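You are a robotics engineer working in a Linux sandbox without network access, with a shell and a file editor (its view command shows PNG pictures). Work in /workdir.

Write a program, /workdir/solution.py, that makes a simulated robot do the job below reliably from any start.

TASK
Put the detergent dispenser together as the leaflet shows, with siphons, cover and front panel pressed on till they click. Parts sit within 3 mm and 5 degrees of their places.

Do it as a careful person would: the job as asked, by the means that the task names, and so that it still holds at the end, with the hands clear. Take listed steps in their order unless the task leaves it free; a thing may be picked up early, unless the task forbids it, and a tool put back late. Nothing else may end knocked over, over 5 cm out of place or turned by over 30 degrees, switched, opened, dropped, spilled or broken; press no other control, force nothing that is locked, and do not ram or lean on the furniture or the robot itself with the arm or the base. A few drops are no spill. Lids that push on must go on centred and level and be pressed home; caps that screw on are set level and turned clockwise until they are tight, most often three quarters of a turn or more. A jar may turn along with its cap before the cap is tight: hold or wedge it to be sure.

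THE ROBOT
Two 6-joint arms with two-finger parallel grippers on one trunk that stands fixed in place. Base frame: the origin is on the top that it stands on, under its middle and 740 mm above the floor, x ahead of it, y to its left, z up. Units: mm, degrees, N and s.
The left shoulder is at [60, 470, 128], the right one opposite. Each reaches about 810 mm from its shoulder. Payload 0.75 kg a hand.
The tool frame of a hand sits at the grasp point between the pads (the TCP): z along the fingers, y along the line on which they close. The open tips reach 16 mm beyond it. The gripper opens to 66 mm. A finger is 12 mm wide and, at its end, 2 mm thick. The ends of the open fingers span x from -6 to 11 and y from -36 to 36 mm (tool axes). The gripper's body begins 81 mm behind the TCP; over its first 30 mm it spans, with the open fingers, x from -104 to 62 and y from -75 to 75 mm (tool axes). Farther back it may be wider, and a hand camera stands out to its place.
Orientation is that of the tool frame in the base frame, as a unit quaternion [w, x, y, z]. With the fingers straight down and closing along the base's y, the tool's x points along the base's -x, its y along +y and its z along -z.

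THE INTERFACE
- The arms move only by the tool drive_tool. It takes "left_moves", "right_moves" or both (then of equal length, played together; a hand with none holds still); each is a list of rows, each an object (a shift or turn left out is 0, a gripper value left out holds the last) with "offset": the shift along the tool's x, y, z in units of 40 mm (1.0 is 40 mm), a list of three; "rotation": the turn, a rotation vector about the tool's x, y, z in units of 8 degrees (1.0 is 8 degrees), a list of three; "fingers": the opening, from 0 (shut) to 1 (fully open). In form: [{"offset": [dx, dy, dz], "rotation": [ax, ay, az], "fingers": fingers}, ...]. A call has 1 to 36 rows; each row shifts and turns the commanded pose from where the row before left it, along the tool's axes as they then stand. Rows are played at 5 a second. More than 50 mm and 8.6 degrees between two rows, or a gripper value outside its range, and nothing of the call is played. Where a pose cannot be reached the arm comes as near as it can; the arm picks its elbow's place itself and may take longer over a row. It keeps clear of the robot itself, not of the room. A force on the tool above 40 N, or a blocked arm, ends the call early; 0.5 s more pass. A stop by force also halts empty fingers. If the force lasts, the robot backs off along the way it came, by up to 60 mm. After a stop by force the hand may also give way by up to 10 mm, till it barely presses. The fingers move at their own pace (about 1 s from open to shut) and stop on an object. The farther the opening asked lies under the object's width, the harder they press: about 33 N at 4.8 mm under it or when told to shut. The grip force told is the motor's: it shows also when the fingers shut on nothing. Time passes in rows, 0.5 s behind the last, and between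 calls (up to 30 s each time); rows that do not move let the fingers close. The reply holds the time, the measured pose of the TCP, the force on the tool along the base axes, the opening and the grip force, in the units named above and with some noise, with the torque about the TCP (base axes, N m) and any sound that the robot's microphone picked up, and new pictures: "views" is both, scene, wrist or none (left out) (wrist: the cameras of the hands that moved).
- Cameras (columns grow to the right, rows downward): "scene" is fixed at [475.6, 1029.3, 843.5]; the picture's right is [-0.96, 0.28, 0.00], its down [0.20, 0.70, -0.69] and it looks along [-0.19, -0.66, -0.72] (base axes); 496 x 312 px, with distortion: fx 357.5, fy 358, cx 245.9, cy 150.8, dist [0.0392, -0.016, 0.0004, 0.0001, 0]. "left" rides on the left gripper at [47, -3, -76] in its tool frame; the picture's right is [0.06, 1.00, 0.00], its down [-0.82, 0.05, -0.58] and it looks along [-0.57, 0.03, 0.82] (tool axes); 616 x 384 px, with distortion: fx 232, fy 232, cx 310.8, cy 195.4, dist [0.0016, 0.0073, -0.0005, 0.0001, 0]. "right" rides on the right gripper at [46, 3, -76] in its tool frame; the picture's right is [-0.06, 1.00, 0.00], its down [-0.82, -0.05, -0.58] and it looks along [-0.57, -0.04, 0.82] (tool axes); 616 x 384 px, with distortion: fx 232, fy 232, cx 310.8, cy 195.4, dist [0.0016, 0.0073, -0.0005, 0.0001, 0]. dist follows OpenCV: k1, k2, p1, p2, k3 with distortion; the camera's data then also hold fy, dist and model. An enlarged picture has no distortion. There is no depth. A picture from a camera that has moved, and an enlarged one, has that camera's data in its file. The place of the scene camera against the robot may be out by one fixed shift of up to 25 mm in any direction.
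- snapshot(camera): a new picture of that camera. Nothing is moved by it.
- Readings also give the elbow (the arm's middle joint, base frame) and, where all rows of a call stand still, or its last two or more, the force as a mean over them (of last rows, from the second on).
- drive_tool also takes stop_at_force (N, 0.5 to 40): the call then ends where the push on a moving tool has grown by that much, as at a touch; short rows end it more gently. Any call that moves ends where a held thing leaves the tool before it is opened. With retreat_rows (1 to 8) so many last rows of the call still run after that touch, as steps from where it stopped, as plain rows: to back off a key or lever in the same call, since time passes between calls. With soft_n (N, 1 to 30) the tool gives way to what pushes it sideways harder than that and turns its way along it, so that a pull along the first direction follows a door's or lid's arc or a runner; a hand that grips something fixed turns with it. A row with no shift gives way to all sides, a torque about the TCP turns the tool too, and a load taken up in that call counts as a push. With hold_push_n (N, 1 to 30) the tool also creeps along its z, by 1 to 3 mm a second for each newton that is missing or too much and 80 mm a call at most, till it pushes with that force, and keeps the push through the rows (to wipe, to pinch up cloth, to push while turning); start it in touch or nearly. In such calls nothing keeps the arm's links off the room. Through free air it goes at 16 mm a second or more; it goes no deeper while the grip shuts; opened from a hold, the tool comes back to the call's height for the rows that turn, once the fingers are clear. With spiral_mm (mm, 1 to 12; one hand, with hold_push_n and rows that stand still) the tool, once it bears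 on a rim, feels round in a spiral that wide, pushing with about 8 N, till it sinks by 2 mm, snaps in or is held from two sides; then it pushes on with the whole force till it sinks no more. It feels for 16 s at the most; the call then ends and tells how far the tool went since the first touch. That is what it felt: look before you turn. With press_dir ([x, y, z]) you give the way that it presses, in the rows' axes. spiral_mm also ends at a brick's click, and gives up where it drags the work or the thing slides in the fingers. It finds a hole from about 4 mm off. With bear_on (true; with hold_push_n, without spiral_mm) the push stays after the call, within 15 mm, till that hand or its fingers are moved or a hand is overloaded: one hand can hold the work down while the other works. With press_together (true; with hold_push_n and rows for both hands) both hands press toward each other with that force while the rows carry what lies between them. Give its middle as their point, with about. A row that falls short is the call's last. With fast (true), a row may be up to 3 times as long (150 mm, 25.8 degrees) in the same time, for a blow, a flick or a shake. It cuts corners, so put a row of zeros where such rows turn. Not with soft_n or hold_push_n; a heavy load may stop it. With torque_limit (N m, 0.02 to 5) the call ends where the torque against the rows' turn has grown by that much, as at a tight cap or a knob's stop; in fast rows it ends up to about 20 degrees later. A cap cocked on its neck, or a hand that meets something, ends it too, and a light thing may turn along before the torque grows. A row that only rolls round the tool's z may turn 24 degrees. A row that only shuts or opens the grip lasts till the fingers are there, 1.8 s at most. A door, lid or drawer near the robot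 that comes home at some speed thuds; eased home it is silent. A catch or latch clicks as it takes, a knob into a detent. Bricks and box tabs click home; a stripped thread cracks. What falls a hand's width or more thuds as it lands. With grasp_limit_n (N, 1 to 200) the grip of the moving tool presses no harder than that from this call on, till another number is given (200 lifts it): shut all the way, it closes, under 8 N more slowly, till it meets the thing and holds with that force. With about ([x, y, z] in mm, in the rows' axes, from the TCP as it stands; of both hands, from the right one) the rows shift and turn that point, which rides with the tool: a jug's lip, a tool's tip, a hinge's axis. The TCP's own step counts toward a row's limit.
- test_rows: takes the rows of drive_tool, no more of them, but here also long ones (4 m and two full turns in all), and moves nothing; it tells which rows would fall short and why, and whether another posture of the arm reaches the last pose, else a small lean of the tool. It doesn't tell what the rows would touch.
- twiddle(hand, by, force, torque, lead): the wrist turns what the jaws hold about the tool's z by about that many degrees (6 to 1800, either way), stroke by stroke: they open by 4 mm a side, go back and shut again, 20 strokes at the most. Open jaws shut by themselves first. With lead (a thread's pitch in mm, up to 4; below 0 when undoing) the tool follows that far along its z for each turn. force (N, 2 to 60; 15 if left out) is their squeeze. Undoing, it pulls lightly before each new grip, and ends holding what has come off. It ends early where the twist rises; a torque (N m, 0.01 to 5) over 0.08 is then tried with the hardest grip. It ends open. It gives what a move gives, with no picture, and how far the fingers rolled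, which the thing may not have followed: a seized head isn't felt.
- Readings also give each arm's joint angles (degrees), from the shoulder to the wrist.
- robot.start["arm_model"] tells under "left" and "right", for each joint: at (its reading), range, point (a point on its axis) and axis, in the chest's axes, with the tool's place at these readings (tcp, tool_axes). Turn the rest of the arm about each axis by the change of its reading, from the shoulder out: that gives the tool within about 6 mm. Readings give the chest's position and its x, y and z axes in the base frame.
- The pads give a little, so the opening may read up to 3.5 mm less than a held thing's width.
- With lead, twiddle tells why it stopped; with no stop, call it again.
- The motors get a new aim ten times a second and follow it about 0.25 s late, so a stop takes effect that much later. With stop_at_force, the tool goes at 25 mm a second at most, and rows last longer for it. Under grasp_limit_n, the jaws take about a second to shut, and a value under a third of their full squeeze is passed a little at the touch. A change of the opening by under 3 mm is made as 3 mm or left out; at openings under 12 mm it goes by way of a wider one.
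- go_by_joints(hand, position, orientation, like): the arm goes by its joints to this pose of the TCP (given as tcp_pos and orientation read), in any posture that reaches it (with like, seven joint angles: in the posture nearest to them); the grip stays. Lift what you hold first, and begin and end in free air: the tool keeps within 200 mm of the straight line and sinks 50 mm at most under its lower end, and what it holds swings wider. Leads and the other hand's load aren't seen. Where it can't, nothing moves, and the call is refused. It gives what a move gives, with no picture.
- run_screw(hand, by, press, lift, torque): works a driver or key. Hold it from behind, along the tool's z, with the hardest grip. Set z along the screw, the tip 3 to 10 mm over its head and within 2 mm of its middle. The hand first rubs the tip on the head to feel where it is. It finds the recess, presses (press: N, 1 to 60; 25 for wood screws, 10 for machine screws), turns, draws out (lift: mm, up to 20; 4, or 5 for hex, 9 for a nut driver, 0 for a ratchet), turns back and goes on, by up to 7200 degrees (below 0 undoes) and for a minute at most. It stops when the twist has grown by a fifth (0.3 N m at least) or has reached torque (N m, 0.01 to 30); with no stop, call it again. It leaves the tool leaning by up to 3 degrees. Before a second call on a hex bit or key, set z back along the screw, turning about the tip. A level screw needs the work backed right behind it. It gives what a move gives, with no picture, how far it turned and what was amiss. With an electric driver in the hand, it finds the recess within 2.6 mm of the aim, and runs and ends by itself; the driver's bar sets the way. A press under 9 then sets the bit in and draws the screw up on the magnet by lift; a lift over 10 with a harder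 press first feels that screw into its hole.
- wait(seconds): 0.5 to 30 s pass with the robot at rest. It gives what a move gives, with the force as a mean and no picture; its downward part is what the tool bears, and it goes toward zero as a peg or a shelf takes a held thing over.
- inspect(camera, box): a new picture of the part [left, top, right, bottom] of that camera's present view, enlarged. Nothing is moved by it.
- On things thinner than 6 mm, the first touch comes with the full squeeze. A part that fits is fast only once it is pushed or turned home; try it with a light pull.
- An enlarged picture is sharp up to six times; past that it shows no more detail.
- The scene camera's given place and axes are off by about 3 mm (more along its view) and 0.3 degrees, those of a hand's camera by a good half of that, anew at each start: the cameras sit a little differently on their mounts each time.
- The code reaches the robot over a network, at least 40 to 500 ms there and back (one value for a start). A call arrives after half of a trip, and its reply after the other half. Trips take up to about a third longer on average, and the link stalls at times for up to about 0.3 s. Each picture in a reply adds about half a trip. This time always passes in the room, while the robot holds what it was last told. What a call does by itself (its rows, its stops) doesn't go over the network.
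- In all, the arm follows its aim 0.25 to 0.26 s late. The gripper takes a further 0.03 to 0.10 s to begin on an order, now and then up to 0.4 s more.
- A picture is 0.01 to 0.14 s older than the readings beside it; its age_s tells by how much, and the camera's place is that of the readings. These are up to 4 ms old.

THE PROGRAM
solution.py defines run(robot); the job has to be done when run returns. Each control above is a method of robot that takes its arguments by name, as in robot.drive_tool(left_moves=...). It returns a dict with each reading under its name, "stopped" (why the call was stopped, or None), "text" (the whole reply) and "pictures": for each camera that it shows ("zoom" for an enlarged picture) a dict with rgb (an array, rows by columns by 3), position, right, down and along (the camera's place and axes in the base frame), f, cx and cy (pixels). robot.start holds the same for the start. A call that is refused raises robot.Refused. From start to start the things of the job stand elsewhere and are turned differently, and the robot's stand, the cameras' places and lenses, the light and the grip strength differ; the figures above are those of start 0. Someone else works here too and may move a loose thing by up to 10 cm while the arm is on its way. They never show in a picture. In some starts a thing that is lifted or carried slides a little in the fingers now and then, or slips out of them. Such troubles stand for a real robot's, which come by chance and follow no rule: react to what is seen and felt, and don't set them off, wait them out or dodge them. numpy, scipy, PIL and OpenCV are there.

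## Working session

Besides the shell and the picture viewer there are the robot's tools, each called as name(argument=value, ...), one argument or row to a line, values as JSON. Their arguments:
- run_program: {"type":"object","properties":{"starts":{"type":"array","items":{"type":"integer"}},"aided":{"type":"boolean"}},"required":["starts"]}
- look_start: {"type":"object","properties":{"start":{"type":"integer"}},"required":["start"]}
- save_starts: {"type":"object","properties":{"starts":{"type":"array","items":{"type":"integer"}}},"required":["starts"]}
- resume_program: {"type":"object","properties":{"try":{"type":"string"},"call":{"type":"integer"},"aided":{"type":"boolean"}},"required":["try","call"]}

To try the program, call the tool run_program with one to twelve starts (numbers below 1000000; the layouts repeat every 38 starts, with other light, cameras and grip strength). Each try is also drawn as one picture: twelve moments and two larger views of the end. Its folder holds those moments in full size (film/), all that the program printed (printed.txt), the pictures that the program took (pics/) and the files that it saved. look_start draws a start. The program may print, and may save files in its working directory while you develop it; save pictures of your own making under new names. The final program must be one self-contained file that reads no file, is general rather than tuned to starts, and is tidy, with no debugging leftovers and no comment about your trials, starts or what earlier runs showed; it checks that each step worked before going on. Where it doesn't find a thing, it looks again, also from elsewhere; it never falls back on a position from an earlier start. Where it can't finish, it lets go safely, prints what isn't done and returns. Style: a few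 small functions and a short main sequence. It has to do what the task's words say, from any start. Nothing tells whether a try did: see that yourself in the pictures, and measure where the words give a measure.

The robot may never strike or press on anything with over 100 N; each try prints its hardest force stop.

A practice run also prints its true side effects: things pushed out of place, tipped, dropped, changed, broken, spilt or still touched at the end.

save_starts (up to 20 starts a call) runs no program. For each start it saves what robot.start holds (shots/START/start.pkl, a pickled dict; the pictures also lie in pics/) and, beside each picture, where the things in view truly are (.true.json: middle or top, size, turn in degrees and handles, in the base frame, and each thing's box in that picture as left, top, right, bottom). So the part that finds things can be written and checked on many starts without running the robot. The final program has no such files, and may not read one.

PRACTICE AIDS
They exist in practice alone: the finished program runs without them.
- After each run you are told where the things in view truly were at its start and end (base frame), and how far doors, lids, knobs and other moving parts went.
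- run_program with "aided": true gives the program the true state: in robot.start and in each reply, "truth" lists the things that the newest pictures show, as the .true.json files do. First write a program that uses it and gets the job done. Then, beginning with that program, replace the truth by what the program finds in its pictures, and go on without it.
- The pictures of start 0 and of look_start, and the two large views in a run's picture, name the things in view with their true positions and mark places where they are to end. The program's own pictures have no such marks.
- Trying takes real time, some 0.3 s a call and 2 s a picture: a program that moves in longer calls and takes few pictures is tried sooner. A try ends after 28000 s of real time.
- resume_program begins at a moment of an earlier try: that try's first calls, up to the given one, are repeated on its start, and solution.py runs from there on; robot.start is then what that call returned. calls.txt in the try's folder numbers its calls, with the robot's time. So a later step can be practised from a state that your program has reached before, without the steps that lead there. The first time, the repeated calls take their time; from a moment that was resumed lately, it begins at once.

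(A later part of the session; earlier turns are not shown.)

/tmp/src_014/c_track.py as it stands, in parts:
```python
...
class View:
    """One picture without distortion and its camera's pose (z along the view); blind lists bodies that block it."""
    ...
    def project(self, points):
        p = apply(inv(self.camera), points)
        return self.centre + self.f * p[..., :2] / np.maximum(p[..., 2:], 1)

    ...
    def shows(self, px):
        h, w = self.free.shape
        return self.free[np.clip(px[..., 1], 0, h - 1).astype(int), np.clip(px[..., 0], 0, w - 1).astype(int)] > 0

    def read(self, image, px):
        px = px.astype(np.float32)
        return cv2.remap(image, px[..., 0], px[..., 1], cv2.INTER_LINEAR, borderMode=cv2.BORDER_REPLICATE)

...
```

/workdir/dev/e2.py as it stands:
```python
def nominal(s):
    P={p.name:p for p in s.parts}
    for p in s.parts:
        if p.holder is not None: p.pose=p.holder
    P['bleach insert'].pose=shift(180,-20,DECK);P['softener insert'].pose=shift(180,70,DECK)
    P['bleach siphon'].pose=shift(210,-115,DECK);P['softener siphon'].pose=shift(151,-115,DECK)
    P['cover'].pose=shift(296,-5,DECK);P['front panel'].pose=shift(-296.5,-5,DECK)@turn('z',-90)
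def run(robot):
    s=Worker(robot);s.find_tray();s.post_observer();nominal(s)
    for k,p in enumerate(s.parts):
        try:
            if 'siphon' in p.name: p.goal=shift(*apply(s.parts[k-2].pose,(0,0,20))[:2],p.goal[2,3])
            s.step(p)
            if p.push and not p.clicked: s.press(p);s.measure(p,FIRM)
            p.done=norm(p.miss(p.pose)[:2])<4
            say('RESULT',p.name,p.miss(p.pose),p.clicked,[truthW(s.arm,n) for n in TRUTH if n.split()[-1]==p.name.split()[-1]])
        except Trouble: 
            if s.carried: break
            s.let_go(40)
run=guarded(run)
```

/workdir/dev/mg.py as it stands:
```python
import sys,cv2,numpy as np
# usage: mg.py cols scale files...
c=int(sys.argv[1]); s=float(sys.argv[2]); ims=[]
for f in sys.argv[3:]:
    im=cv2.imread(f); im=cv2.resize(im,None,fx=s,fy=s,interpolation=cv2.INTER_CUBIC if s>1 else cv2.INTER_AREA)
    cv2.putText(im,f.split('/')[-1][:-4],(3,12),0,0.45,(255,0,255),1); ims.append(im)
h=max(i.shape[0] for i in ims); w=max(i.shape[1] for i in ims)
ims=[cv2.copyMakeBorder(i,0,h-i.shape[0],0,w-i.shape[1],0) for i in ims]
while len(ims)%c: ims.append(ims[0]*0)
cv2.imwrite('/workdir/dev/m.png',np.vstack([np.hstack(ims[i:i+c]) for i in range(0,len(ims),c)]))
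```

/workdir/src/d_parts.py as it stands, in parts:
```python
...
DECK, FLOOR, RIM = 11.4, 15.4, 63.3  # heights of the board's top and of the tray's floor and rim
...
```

```bash
cd /workdir
for s in 66 104 142 180; do echo "== $s"; grep -E "RESULT|TROUBLE|STOPPED|TEXT|Trace|Error|FAILED" runs/016_start$s/log.txt | cut -c1-200 | sed 's/(array//g; s/  */ /g'; done
```

```text
== 66
 50 107s RESULT long divider [ 0.15 0.34 -0.35 -0.05 0.23 -0.04] False [([ 8.5, 0.5, 39. ]), -45.0, 0, [15.0, 63.0])]
 97 201s RESULT liquid baffle [0.68 0.92 0.01 0.16 0.08 0.28] False [([-37.5, 1.2, 42. ]), 45.0, 0, [15.0, 69.0])]
 148 286s RESULT bleach insert [-0.89 0.55 0.18 -0.34 0.41 -0.33] False [([180.3, 70.5, 31. ]), -135.0, 0, [11.0, 51.0]), ([45.3, 45.7, 35. ]), -135.0, 0, [15.0, 55.0])]
 197 371s RESULT softener insert [-0.73 0.57 0.21 -0.21 0.07 -0.3 ] False [([ 45.3, -43.4, 35. ]), -135.0, 0, [15.0, 55.0]), ([44.5, 46.4, 35. ]), -135.0, 0, [15.0, 55.0])]
 249 478s TEXT heard: snap
 257 491s RESULT bleach siphon [-0.23 0.51 0.51 0.04 -0.28 0. ] True [([ 150.6, -114.8, 29. ]), -135.0, 0, [11.0, 46.0]), ([44.5, 47.8, 37. ]), -74.0, 0, [19.0, 54.0])]
 293 578s TEXT heard: snap
 300 588s RESULT softener siphon [-0.85 0.57 0.64 0.21 0.11 -0. ] True [([ 44.5, -42.7, 37. ]), 15.0, 0, [19.0, 54.0]), ([44.5, 47.8, 37. ]), -74.0, 0, [19.0, 54.0])]
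 330 655s TEXT heard: snap
 336 664s RESULT cover [-0.29 -0.27 0.51 0.09 0.02 -0.07] True [([46. , 1.2, 71. ]), 45.0, 0, [58.0, 83.0])]
 356 702s STOPPED stopped in row 36 (left hand): the held thing left the tool; the commanded pose is now the measured one
 356 702s TROUBLE the arm was stopped on its way
== 104
 56 118s RESULT long divider [-0.25 0.71 -0.42 0.12 0.1 -0.13] False [([ 7.8, 1.2, 39. ]), -45.0, 0, [15.0, 63.0])]
 96 201s RESULT liquid baffle [ 0.41 0.92 -0.29 0.19 0.03 0.22] False [([-36.8, 1.9, 42. ]), 45.0, 0, [15.0, 69.0])]
 149 286s RESULT bleach insert [-1.01 0.96 0.05 -0.3 0.61 -0.29] False [([180.3, 70.5, 31. ]), -135.0, 0, [11.0, 51.0]), ([45.3, 47.1, 35. ]), -135.0, 0, [15.0, 55.0])]
 201 377s RESULT softener insert [-0.91 0.54 0.02 -0.25 -0.04 -0.49] False [([ 45.3, -43.4, 35. ]), -135.0, 0, [15.0, 55.0]), ([45.3, 47.1, 35. ]), -135.0, 0, [15.0, 55.0])]
 252 487s TEXT heard: snap
 260 499s RESULT bleach siphon [ 0.38 -0.08 0.42 -0.89 -0.99 -0. ] True [([ 150.6, -114.8, 29. ]), -135.0, 0, [11.0, 46.0]), ([46. , 47.8, 37. ]), -74.0, 0, [19.0, 54.0])]
 305 606s TEXT heard: snap
 313 619s RESULT softener siphon [ 0.51 -0.34 0.19 -0.91 -0.99 0. ] True [([ 46. , -42.7, 37. ]), 17.0, 0, [19.0, 54.0]), ([46. , 47.8, 37. ]), -74.0, 0, [19.0, 54.0])]
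 394 785s RESULT cover [ 0.29 9.49 0.67 0.19 -0.16 -0.17] False [([45.3, 10.4, 71. ]), 45.0, 0, [58.0, 83.0])]
 458 910s TEXT heard: snap
 464 918s RESULT front panel [-0.91 0.04 0.09 -0.18 0.2 -0.13] True [([ 0.7, -114.8, 48. ]), -135.0, 0, [12.0, 84.0])]
== 142
 48 100s RESULT long divider [ 0.05 0.08 -0.26 -0.08 0.23 0.02] False [([ 8.5, 0.5, 39. ]), -45.0, 0, [15.0, 63.0])]
 92 176s RESULT liquid baffle [-0.17 0.36 -0.13 -0.06 -0.14 -0.24] False [([-38.2, 0.5, 42. ]), 45.0, 0, [15.0, 69.0])]
 146 257s RESULT bleach insert [-1.27 0.53 0.1 -0.42 0.62 -0.52] False [([180.3, 70.5, 31. ]), -135.0, 0, [11.0, 51.0]), ([44.5, 46.4, 35. ]), -135.0, 0, [15.0, 55.0])]
 193 328s RESULT softener insert [-1.1 0.71 0.22 -0.21 0.3 -0.06] False [([ 44.5, -44.1, 35. ]), -135.0, 0, [15.0, 55.0]), ([44.5, 46.4, 35. ]), -135.0, 0, [15.0, 55.0])]
 240 426s TEXT heard: snap
 248 437s RESULT bleach siphon [-0.18 1.03 0.53 0.35 0.08 -0. ] True [([ 150.6, -114.8, 29. ]), -135.0, 0, [11.0, 46.0]), ([44.5, 47.8, 37. ]), -74.0, 0, [19.0, 54.0])]
 290 529s TEXT heard: snap
 298 542s RESULT softener siphon [-0.47 0.4 0.68 0.04 -0.08 0. ] True [([ 44.5, -42.7, 37. ]), 15.0, 0, [19.0, 54.0]), ([44.5, 47.8, 37. ]), -74.0, 0, [19.0, 54.0])]
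 329 606s TEXT heard: snap
 335 615s RESULT cover [-0.18 -0.18 0.82 0.09 -0.06 0.23] True [([46. , 1.2, 71. ]), 45.0, 0, [58.0, 83.0])]
 386 709s TEXT heard: snap
 392 719s RESULT front panel [ 0.17 -0.49 -0.33 -0.27 0. -0.01] True [([ 0. , -114.1, 48. ]), -135.0, 0, [12.0, 84.0])]
== 180
 50 107s RESULT long divider [-0.14 0.46 -0.26 0. 0.34 0.01] False [([ 8.5, 0.5, 39. ]), -45.0, 0, [15.0, 63.0])]
 92 185s RESULT liquid baffle [ 0.79 1.04 -0.06 0.4 -0.08 0.26] False [([-37.5, 1.2, 42. ]), 45.0, 0, [15.0, 69.0])]
 143 265s RESULT bleach insert [-0.78 -0.68 0.12 -0.34 0.45 -0.27] False [([180.3, 70.5, 31. ]), -135.0, 0, [11.0, 51.0]), ([45.3, 44.3, 35. ]), -135.0, 0, [15.0, 55.0])]
 197 350s RESULT softener insert [-1.07 -0.46 0.07 -0.17 0.42 -0.1 ] False [([ 45.3, -44.8, 35. ]), -135.0, 0, [15.0, 55.0]), ([45.3, 45.7, 35. ]), -135.0, 0, [15.0, 55.0])]
 246 453s TEXT heard: snap
 254 465s RESULT bleach siphon [-0.39 2.18 0.69 -0.31 -0.34 0. ] True [([ 150.6, -114.8, 29. ]), -135.0, 0, [11.0, 46.0]), ([44.5, 47.8, 37. ]), -75.0, 0, [19.0, 54.0])]
 297 565s TEXT heard: snap
 305 578s RESULT softener siphon [-0.36 -0.07 -0.17 -0.83 -0.49 0. ] True [([ 44.5, -42.7, 37. ]), 15.0, 0, [19.0, 54.0]), ([44.5, 47.8, 37. ]), -75.0, 0, [19.0, 54.0])]
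 339 650s TEXT heard: snap
 345 659s RESULT cover [-0.22 -0.01 0.88 0.08 0.05 0.24] True [([46. , 1.2, 71. ]), 45.0, 0, [58.0, 83.0])]
 394 760s TEXT heard: snap
 400 772s RESULT front panel [ 0.12 -0.04 -0.25 -0.07 -0.06 -0.16] True [([ 0. , -114.1, 48. ]), -135.0, 0, [12.0, 84.0])]
```

```bash
cd /workdir && for s in 66 104; do echo "== $s"; awk '/RESULT softener siphon/{f=1} f' runs/016_start$s/log.txt | grep -v "locate r" | cut -c1-210 | sed 's/  */ /g' | head -50; done
```

```text
== 66
 300 588s RESULT softener siphon [-0.85 0.57 0.64 0.21 0.11 -0. ] True [(array([ 44.5, -42.7, 37. ]), 15.0, 0, [19.0, 54.0]), (array([44.5, 47.8, 37. ]), -74.0, 0, [19.0, 54.0])]
 300 589s PLAN cover grip 0 [296. -5. 38.4] [180. 0. 180.] to [46. 0. 58.3] [180. 0. 0.] True q [-79. 28. 87. -0. 65. 56.] [-46. 11. 103. -0. 65. -91.]
 303 597s locate l m0.86 n161 [-0.7 1. -1.2 0.1 0.2 0. ]
 304 597s fit cover m0.77 n691 [295.8 -5.2 12.1] [0.1 0. 0.1] step [-0.2 -0.2 0.7 0.1 0. 0.1] sd 0.11 0.19
 307 602s settled [-0.34 1.31 0.53 0.15 0.16 0.06]
 310 605s glided left 0.5 off [-0.3 0.3 0.5 -0. 0.1 0.1] w25.8 latmax 0.6 14.7:3 6.0:4 0.5:4
 311 607s grip 0 -> 11.0
 314 625s locate l m0.65 n496 [ 1.3 0.5 1.1 -0.1 -0.3 -0.1]
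 315 626s fit cover m0.68 n1311 [48.9 0.2 77.7] [179.3 1. 0.4] step [-1.1 -0.6 0.5 -0.3 0.1 -0.1] sd 0.07 0.09
 317 630s settled [ 1.01 -0.03 -0.16 -0.12 -0.51 -0.08]
 318 631s locate l m0.64 n541 [-0. 0.4 0.2 -0.1 -0.1 0. ]
 319 632s fit cover m0.68 n1314 [47.4 0.1 72.3] [179.9 0.6 0.1] step [-0. -0.1 0. 0.1 0. 0. ] sd 0.07 0.09
 320 634s settled [ 0.27 -0.12 -0.69 -0.08 -0.21 -0.06]
 326 646s glided left 5.6 off [ 0.1 -0.1 5.6 0.4 -0. -0.1] w11.0 latmax 1.4 12.3:3 8.8:5 5.8:5 5.4:11 5.3:14 5.6:3
 330 655s TEXT heard: snap
 331 657s glided left 6.3 off [ 0. -0.5 6.3 0. 0. -0.1] w11.0 latmax 0.5 7.7:2 7.4:11 7.3:14 6.3:16 6.3:3
 335 663s locate l m0.70 n696 [-0.1 -0.6 0.8 0.2 -0.1 -0.1]
 336 664s fit cover m0.69 n1312 [45.7 -0.3 58.8] [179.9 -0. -0.1] step [-0.3 -0.3 0.5 0.1 0. -0.1] sd 0.06 0.09
 336 664s RESULT cover [-0.29 -0.27 0.51 0.09 0.02 -0.07] True [(array([46. , 1.2, 71. ]), 45.0, 0, [58.0, 83.0])]
 336 664s PLAN front panel grip 0 [-304.3 -5. 80.4] [ 90. 0. 180.] to [ 0. -114. 11.4] [0. 0. 0.] True q [ -4. 35. 66. 0. 78. -139.] [-37. -9. 129. 0. 59. 98.]
 339 673s locate l m0.71 n613 [-3. 1.9 1.8 0.6 -0.2 0.2]
 340 674s fit front panel m0.76 n279 [-299. -3.8 14.4] [-90. 1.8 -0.7] step [-2.5 1.2 3. 1.8 0.7 0. ] sd 0.63 0.51
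 347 682s settled [ 0.23 0.52 -0.53 0.15 0.02 0. ]
 354 690s glided left -1.6 off [ 0.1 -0.4 -1.6 0.1 0.1 -0. ] w25.8 latmax 0.8 15.1:3 15.1:-1 9.0:2 6.1:4 4.4:4 1.3:3 -1.6:3
 355 692s grip 0 -> 15.2
 356 702s STOPPED stopped in row 36 (left hand): the held thing left the tool; the commanded pose is now the measured one
 356 702s TROUBLE the arm was stopped on its way
 356 703s end
== 104
 313 619s RESULT softener siphon [ 0.51 -0.34 0.19 -0.91 -0.99 0. ] True [(array([ 46. , -42.7, 37. ]), 17.0, 0, [19.0, 54.0]), (array([46. , 47.8, 37. ]), -74.0, 0, [19.0, 54.0])]
 313 619s PLAN cover grip 0 [296. -5. 38.4] [180. 0. 180.] to [46. 0. 58.3] [180. 0. 0.] True q [-80. 28. 87. 0. 65. 55.] [-47. 12. 102. 0. 65. -92.]
 316 627s locate l m0.84 n165 [ 2.5 0. -4.2 0.2 0.1 0. ]
 317 628s fit cover m0.78 n693 [295.5 -4.8 12.1] [-0.1 -0.4 -0. ] step [-0.5 0.2 0.7 -0. -0.4 -0.1] sd 0.11 0.20
 320 631s settled [-1.3 0.18 -0.84 -0.05 0.03 -0.06]
 323 635s glided left -0.9 off [ 0.2 1.8 -0.9 -0.1 0.1 -0. ] w25.7 latmax 1.8 13.7:3 5.1:3 -0.9:4
 324 637s grip 0 -> 11.0
 327 654s locate l m0.58 n345 [ 5.8 -2. 1.3 0.1 0. -0.7]
 328 655s fit cover m0.67 n1312 [54.5 -0.1 78.4] [179.2 0.4 -0.1] step [-0.6 1. 0.4 -0.2 0.2 -0.1] sd 0.07 0.09
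 331 660s settled [ 0.77 -0.34 0.41 -0.07 -0.24 -0.19]
 332 661s locate l m0.60 n521 [ 0.7 2.6 -0.6 -0.6 0.2 0.7]
 333 662s fit cover m0.67 n1311 [47.2 0.7 72.7] [-179.5 0.3 0.3] step [-0.2 -0.1 0.5 0.3 -0.3 0. ] sd 0.07 0.10
 339 672s settled [-0.03 -0.57 -0.36 -0.08 -0.07 -0.02]
 348 689s glided left 6.8 off [ 0.3 1.4 6.8 0.6 0. -0.1] w11.0 latmax 1.6 9.8:3 8.4:5 6.8:6 6.8:6 6.7:11 6.7:13 6.8:2
 362 723s glided left 8.5 off [ 0.2 2.9 8.5 1.6 -0.1 0. ] w11.0 latmax 2.9 8.6:23 8.5:25 8.5:27 8.3:28 8.3:32 8.2:34 8.5:3
 366 730s locate l m0.69 n695 [ 0.3 0.2 -0.1 -0. 0.1 0. ]
 367 731s fit cover m0.64 n1308 [46. 3.6 61.2] [-179.9 0.4 -1.5] step [ 0. 3.6 2.9 1.5 -0.4 0.1] sd 0.06 0.09
 369 734s grip 0 -> 0.0
 370 736s settled [ 0.74 0.34 -0.26 0.08 -0.19 -0.07]
 390 779s glided left 8.7 off [ 0.4 5.3 8.7 2.3 -0.1 -0.1] w0.0 latmax 5.6 8.4:26 8.4:27 8.4:29 8.4:30 8.4:32 8.3:33 8.7:-0
 390 779s grip 0 -> 0.0
 393 784s locate l m0.70 n753 [ 0.6 -0.9 -0.2 0.2 0. -0.1]
 394 785s fit cover m0.65 n1305 [46.3 9.5 59. ] [179.8 0.2 -0.2] step [ 0.2 5.9 -2.2 -1.3 0.3 -0.2] sd 0.06 0.09
 394 785s RESULT cover [ 0.29 9.49 0.67 0.19 -0.16 -0.17] False [(array([45.3, 10.4, 71. ]), 45.0, 0, [58.0, 83.0])]
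 394 785s PLAN front panel grip 0 [-304.3 -5. 80.4] [ 90. 0. 180.] to [ 0. -114. 11.4] [0. 0. 0.] True q [ -4. 36. 65. 0. 79. -139.] [-37. -9. 129. -0. 59. 98.]
 397 796s locate l m0.70 n626 [-4.3 4.9 4.1 0.9 -0.3 0.2]
 398 797s fit front panel m0.74 n296 [-299. -3.9 15. ] [-89.9 2.2 -0.6] step [-2.5 1.1 3.6 2.2 0.6 0.2] sd 0.60 0.51
 403 804s settled [-0.38 0.05 -0.55 -0.01 -0.11 0.15]
 409 811s glided left 0.3 off [-0.7 1.2 0.4 0.3 0.1 -0. ] w25.7 latmax 1.4 16.2:3 14.9:3 12.9:4 9.7:-1 3.9:4 0.3:3
 410 813s grip 0 -> 15.4
 414 840s locate l m0.47 n641 [-4.5 -0.1 -2.8 -0. 0.2 -0.1]
 415 841s fit front panel m0.53 n558 [ -5.7 -114.9 56.3] [-0.1 -0.8 0.5] step [ 1.3 -1.4 -2.2 0.3 -1.7 -0.2] sd 0.17 0.16
 420 851s settled [-0.45 -0.29 -0.09 0.17 0.27 0.16]
 421 852s locate l m0.51 n573 [-1.1 0.3 -0.2 -0.1 -0.2 -0.2]
 422 853s fit front panel m0.54 n566 [ -1.4 -114.6 55.4] [-0. 0.2 -0.3] step [-0.1 -0.4 0.1 -0.3 0.2 -0. ] sd 0.17 0.16
 427 861s settled [ 0.34 -0.18 -0.39 0.07 -0.13 0.1 ]
 434 876s glided left 36.0 off [ 1. 1.2 36. 0.2 -0.1 -0.1] w15.2 latmax 2.3 44.2:3 40.2:3 38.0:7 37.1:10 36.7:12 35.8:13 36.0:-1
 435 877s settled [ 0.37 0.71 -0.59 -0.29 -0.11 0.12]
 436 878s locate l m0.47 n578 [ 1.3 1.8 -1.8 -0.6 0.1 0. ]
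 437 879s fit front panel m0.53 n564 [ -1.3 -114.6 49.7] [-0. 2.6 -1.9] step [-2.9 -1.2 2. -1. 2.6 -0.1] sd 0.18 0.16
 441 885s settled [ 0.08 -0.09 0.61 -0.14 0.07 -0.07]
 453 901s glided left 5.5 off [-0.3 0.5 5.5 0.5 -0.1 0. ] w15.4 latmax 1.5 19.2:3 15.4:3 11.4:3 8.0:4 5.6:7 5.1:13 5.5:0
 458 910s TEXT heard: snap
 459 912s glided left 6.1 off [-0.3 0.2 6.1 0.3 0. 0. ] w15.4 latmax 0.8 7.4:-0 7.2:9 7.1:12 7.0:17 6.0:19 6.1:-2
 463 917s locate l m0.53 n791 [-0.1 -1.9 1.4 0.7 0.1 0. ]
 464 918s fit front panel m0.63 n721 [ -0.9 -114. 11.5] [-0.1 0.2 -0.2] step [-0.9 0. 0.1 -0.2 0.2 -0.1] sd 0.15 0.13
 464 918s RESULT front panel [-0.91 0.04 0.09 -0.18 0.2 -0.13] True [(array([ 0.7, -114.8, 48. ]), -135.0, 0, [12.0, 84.0])]
 464 918s end
```

```bash
cd /workdir && ls runs/016_start66/film; python3 dev/mg.py 2 1.2 $(ls runs/016_start66/film/* | tail -3) runs/016_start104/v0367_fit_1.jpg runs/016_start104/v0333_fit_1.jpg runs/016_start142/v0335_fit_1.jpg
```

```text
00_0s.png
01_38s.png
02_64s.png
03_93s.png
04_118s.png
05_152s.png
06_193s.png
07_240s.png
08_306s.png
09_397s.png
10_499s.png
11_597s.png
```

View /workdir/dev/m.png

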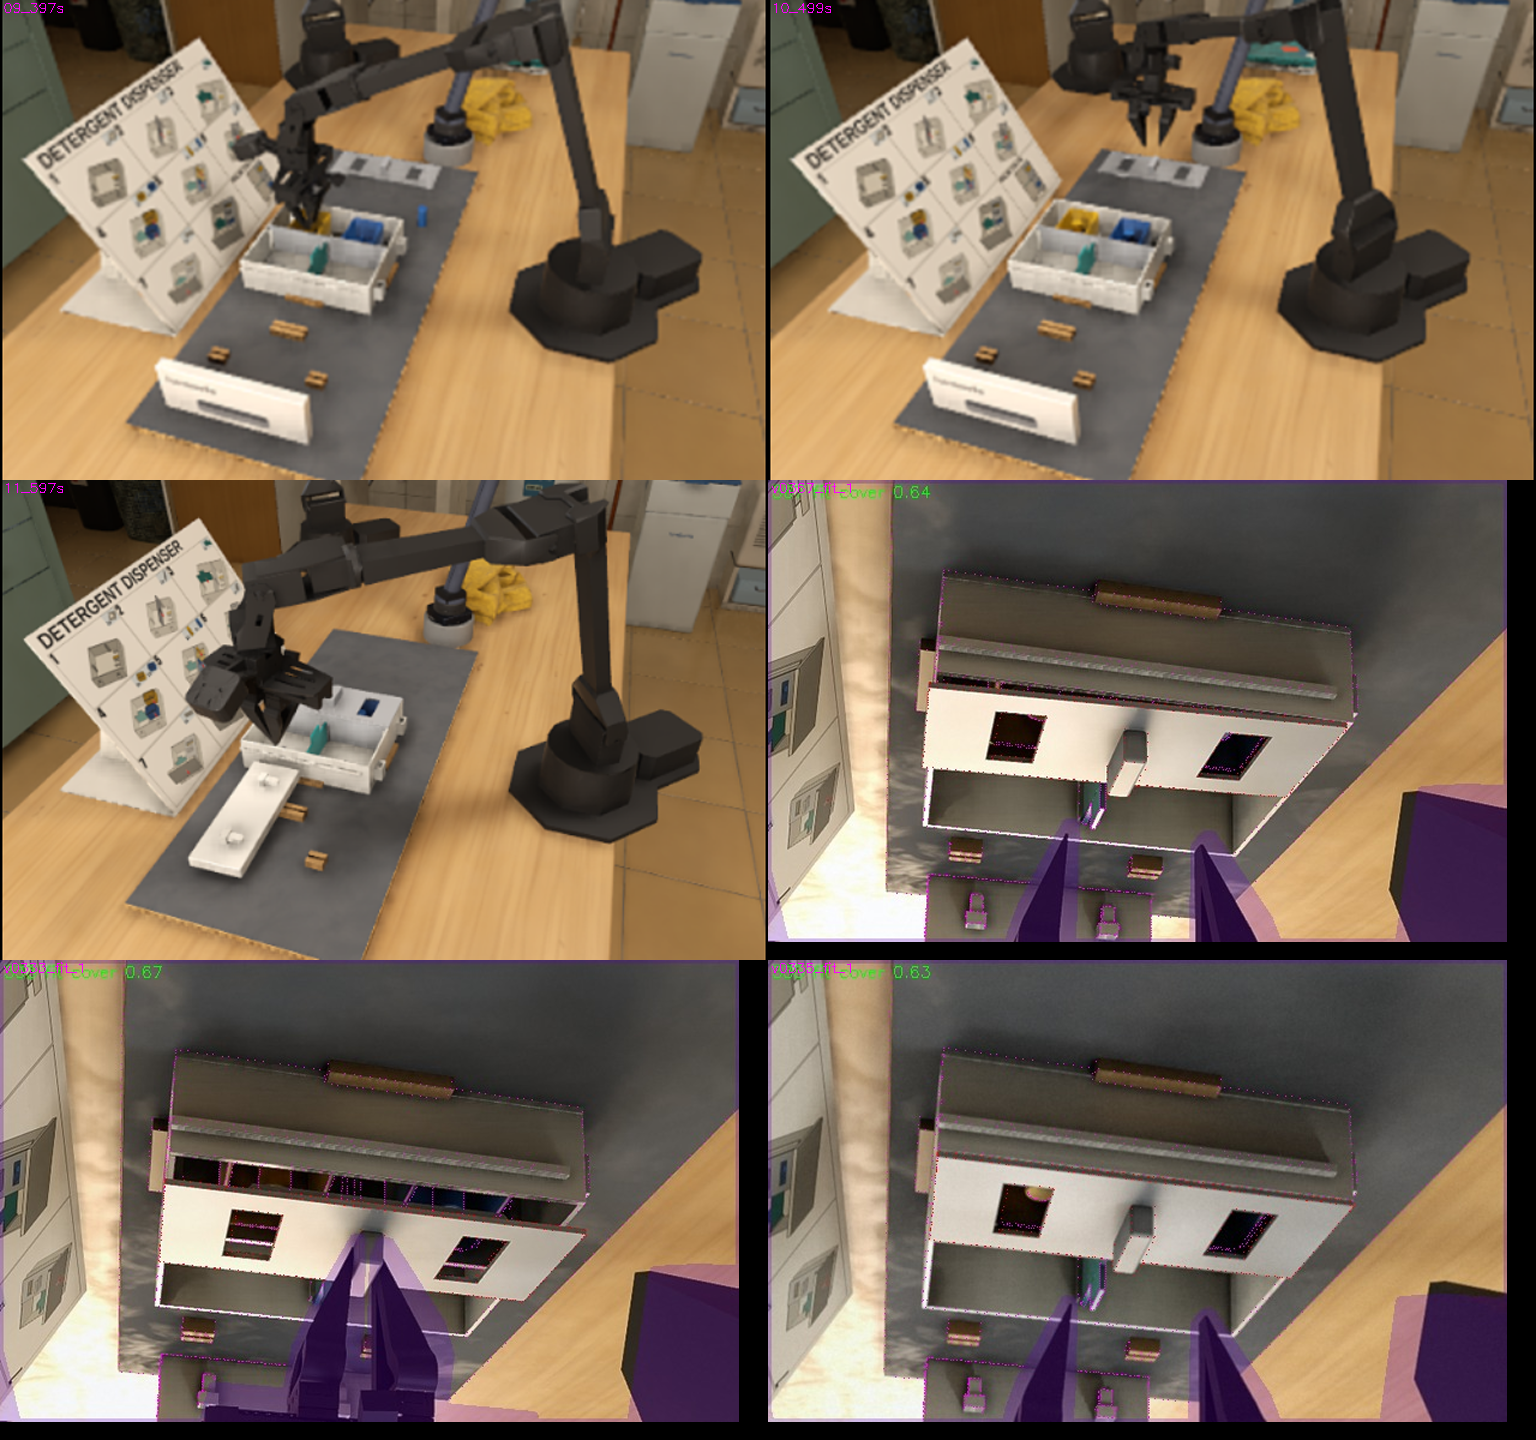

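```bash
cd /workdir && cat >> dev/load.py <<'E'
def views_of(run):
    R,V=pickle.load(open('/workdir/runs/%s/rec.pkl'%run,'rb'));out=[]
    for d in V:
        v=View(dict(rgb=cv2.imdecode(d['jpg'],1),f=d['f'],cx=d['cx'],cy=d['cy']),d['camera'])
        v.free=np.unpackbits(d['free'])[:384*616].reshape(384,616);v.call=d['call'];v.hand=d['hand'];v.width=d['width'];v.mount=d['mount'];out.append(v)
    return out
def ptxt(T): return '%s %s'%(T[:3,3].round(1),Rotation.from_matrix(T[:3,:3]).as_euler('ZYX',degrees=True).round(1))
E
cat > dev/t11.py <<'E'
exec(open('/workdir/dev/load.py').read())
import os
for run in sorted(os.listdir('/workdir/runs')):
    if run[:3] not in('012','014','016'): continue
    v=views_of(run)[0];rgb=cv2.GaussianBlur(v.rgb,(0,0),0.8)
    def samp(P):
        px=v.project(P);px=px[v.shows(px)];return np.median(v.read(rgb,px[None])[0],0) if len(px) else np.zeros(3)
    g=samp([(x,y,DECK) for x in range(-340,341,10) for y in range(-170,121,10) if abs(x)>110 or y<-125])
    def hsv(c): return cv2.cvtColor(np.clip(c*g.mean()/g,0,255).astype(np.uint8)[None,None],cv2.COLOR_RGB2HSV)[0,0]
    wood=samp([(x,y,0) for x in (-400,-380,380,400) for y in range(-150,100,10)])
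    tray=samp([(x,y,FLOOR) for x in range(-50,0,10) for y in range(-60,60,10)])
    yl=samp([(x,y,FLOOR) for x in range(20,72,2) for y in (38.5,51.5)]);bl=samp([(x,y,FLOOR) for x in range(20,72,2) for y in (-38.5,-51.5)])
    yi=samp([(180+x,-20+y,DECK+3) for x in range(-20,20,4) for y in range(-15,15,4)])
    print(run,g,'wood',hsv(wood),'tray',hsv(tray),'ylab',hsv(yl),'blab',hsv(bl),'yins',hsv(yi))
E
python3 dev/t11.py
```

```text
012_start1 [109.   98.5  87. ] wood [ 40   4 194] tray [ 98  10 199] ylab [ 25 115 198] blab [108 123 183] yins [ 19 160 110]
012_start27 [105. 106. 100.] wood [ 16  93 197] tray [  9  11 230] ylab [ 22 114 217] blab [108 108 193] yins [ 19 169 125]
012_start28 [98. 87. 80.] wood [ 15  89 186] tray [ 68   5 218] ylab [ 25 119 202] blab [107 118 184] yins [ 22 201 138]
012_start33 [88. 78. 69.] wood [ 18  78 196] tray [ 90   3 200] ylab [ 24 118 194] blab [108 113 170] yins [ 21 207 127]
014_start28 [98. 87. 79.] wood [ 15  86 186] tray [ 96   6 217] ylab [ 24 115 201] blab [107 119 186] yins [ 21 203 138]
016_start104 [67. 70. 65.] wood [ 14  96 157] tray [129  10 178] ylab [ 21 124 192] blab [109 113 165] yins [ 20 205 103]
016_start142 [82. 79. 74.] wood [ 13  96 172] tray [ 15   3 194] ylab [ 22 126 205] blab [108 112 175] yins [ 21 203 118]
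016_start180 [101.  97.  92.] wood [ 15  95 203] tray [ 60   1 242] ylab [ 24 109 231] blab [107 106 212] yins [ 21 192 145]
016_start66 [100.  95.  86.] wood [ 14  92 206] tray [160   3 232] ylab [ 25 111 227] blab [108 115 212] yins [ 21 205 144]
```

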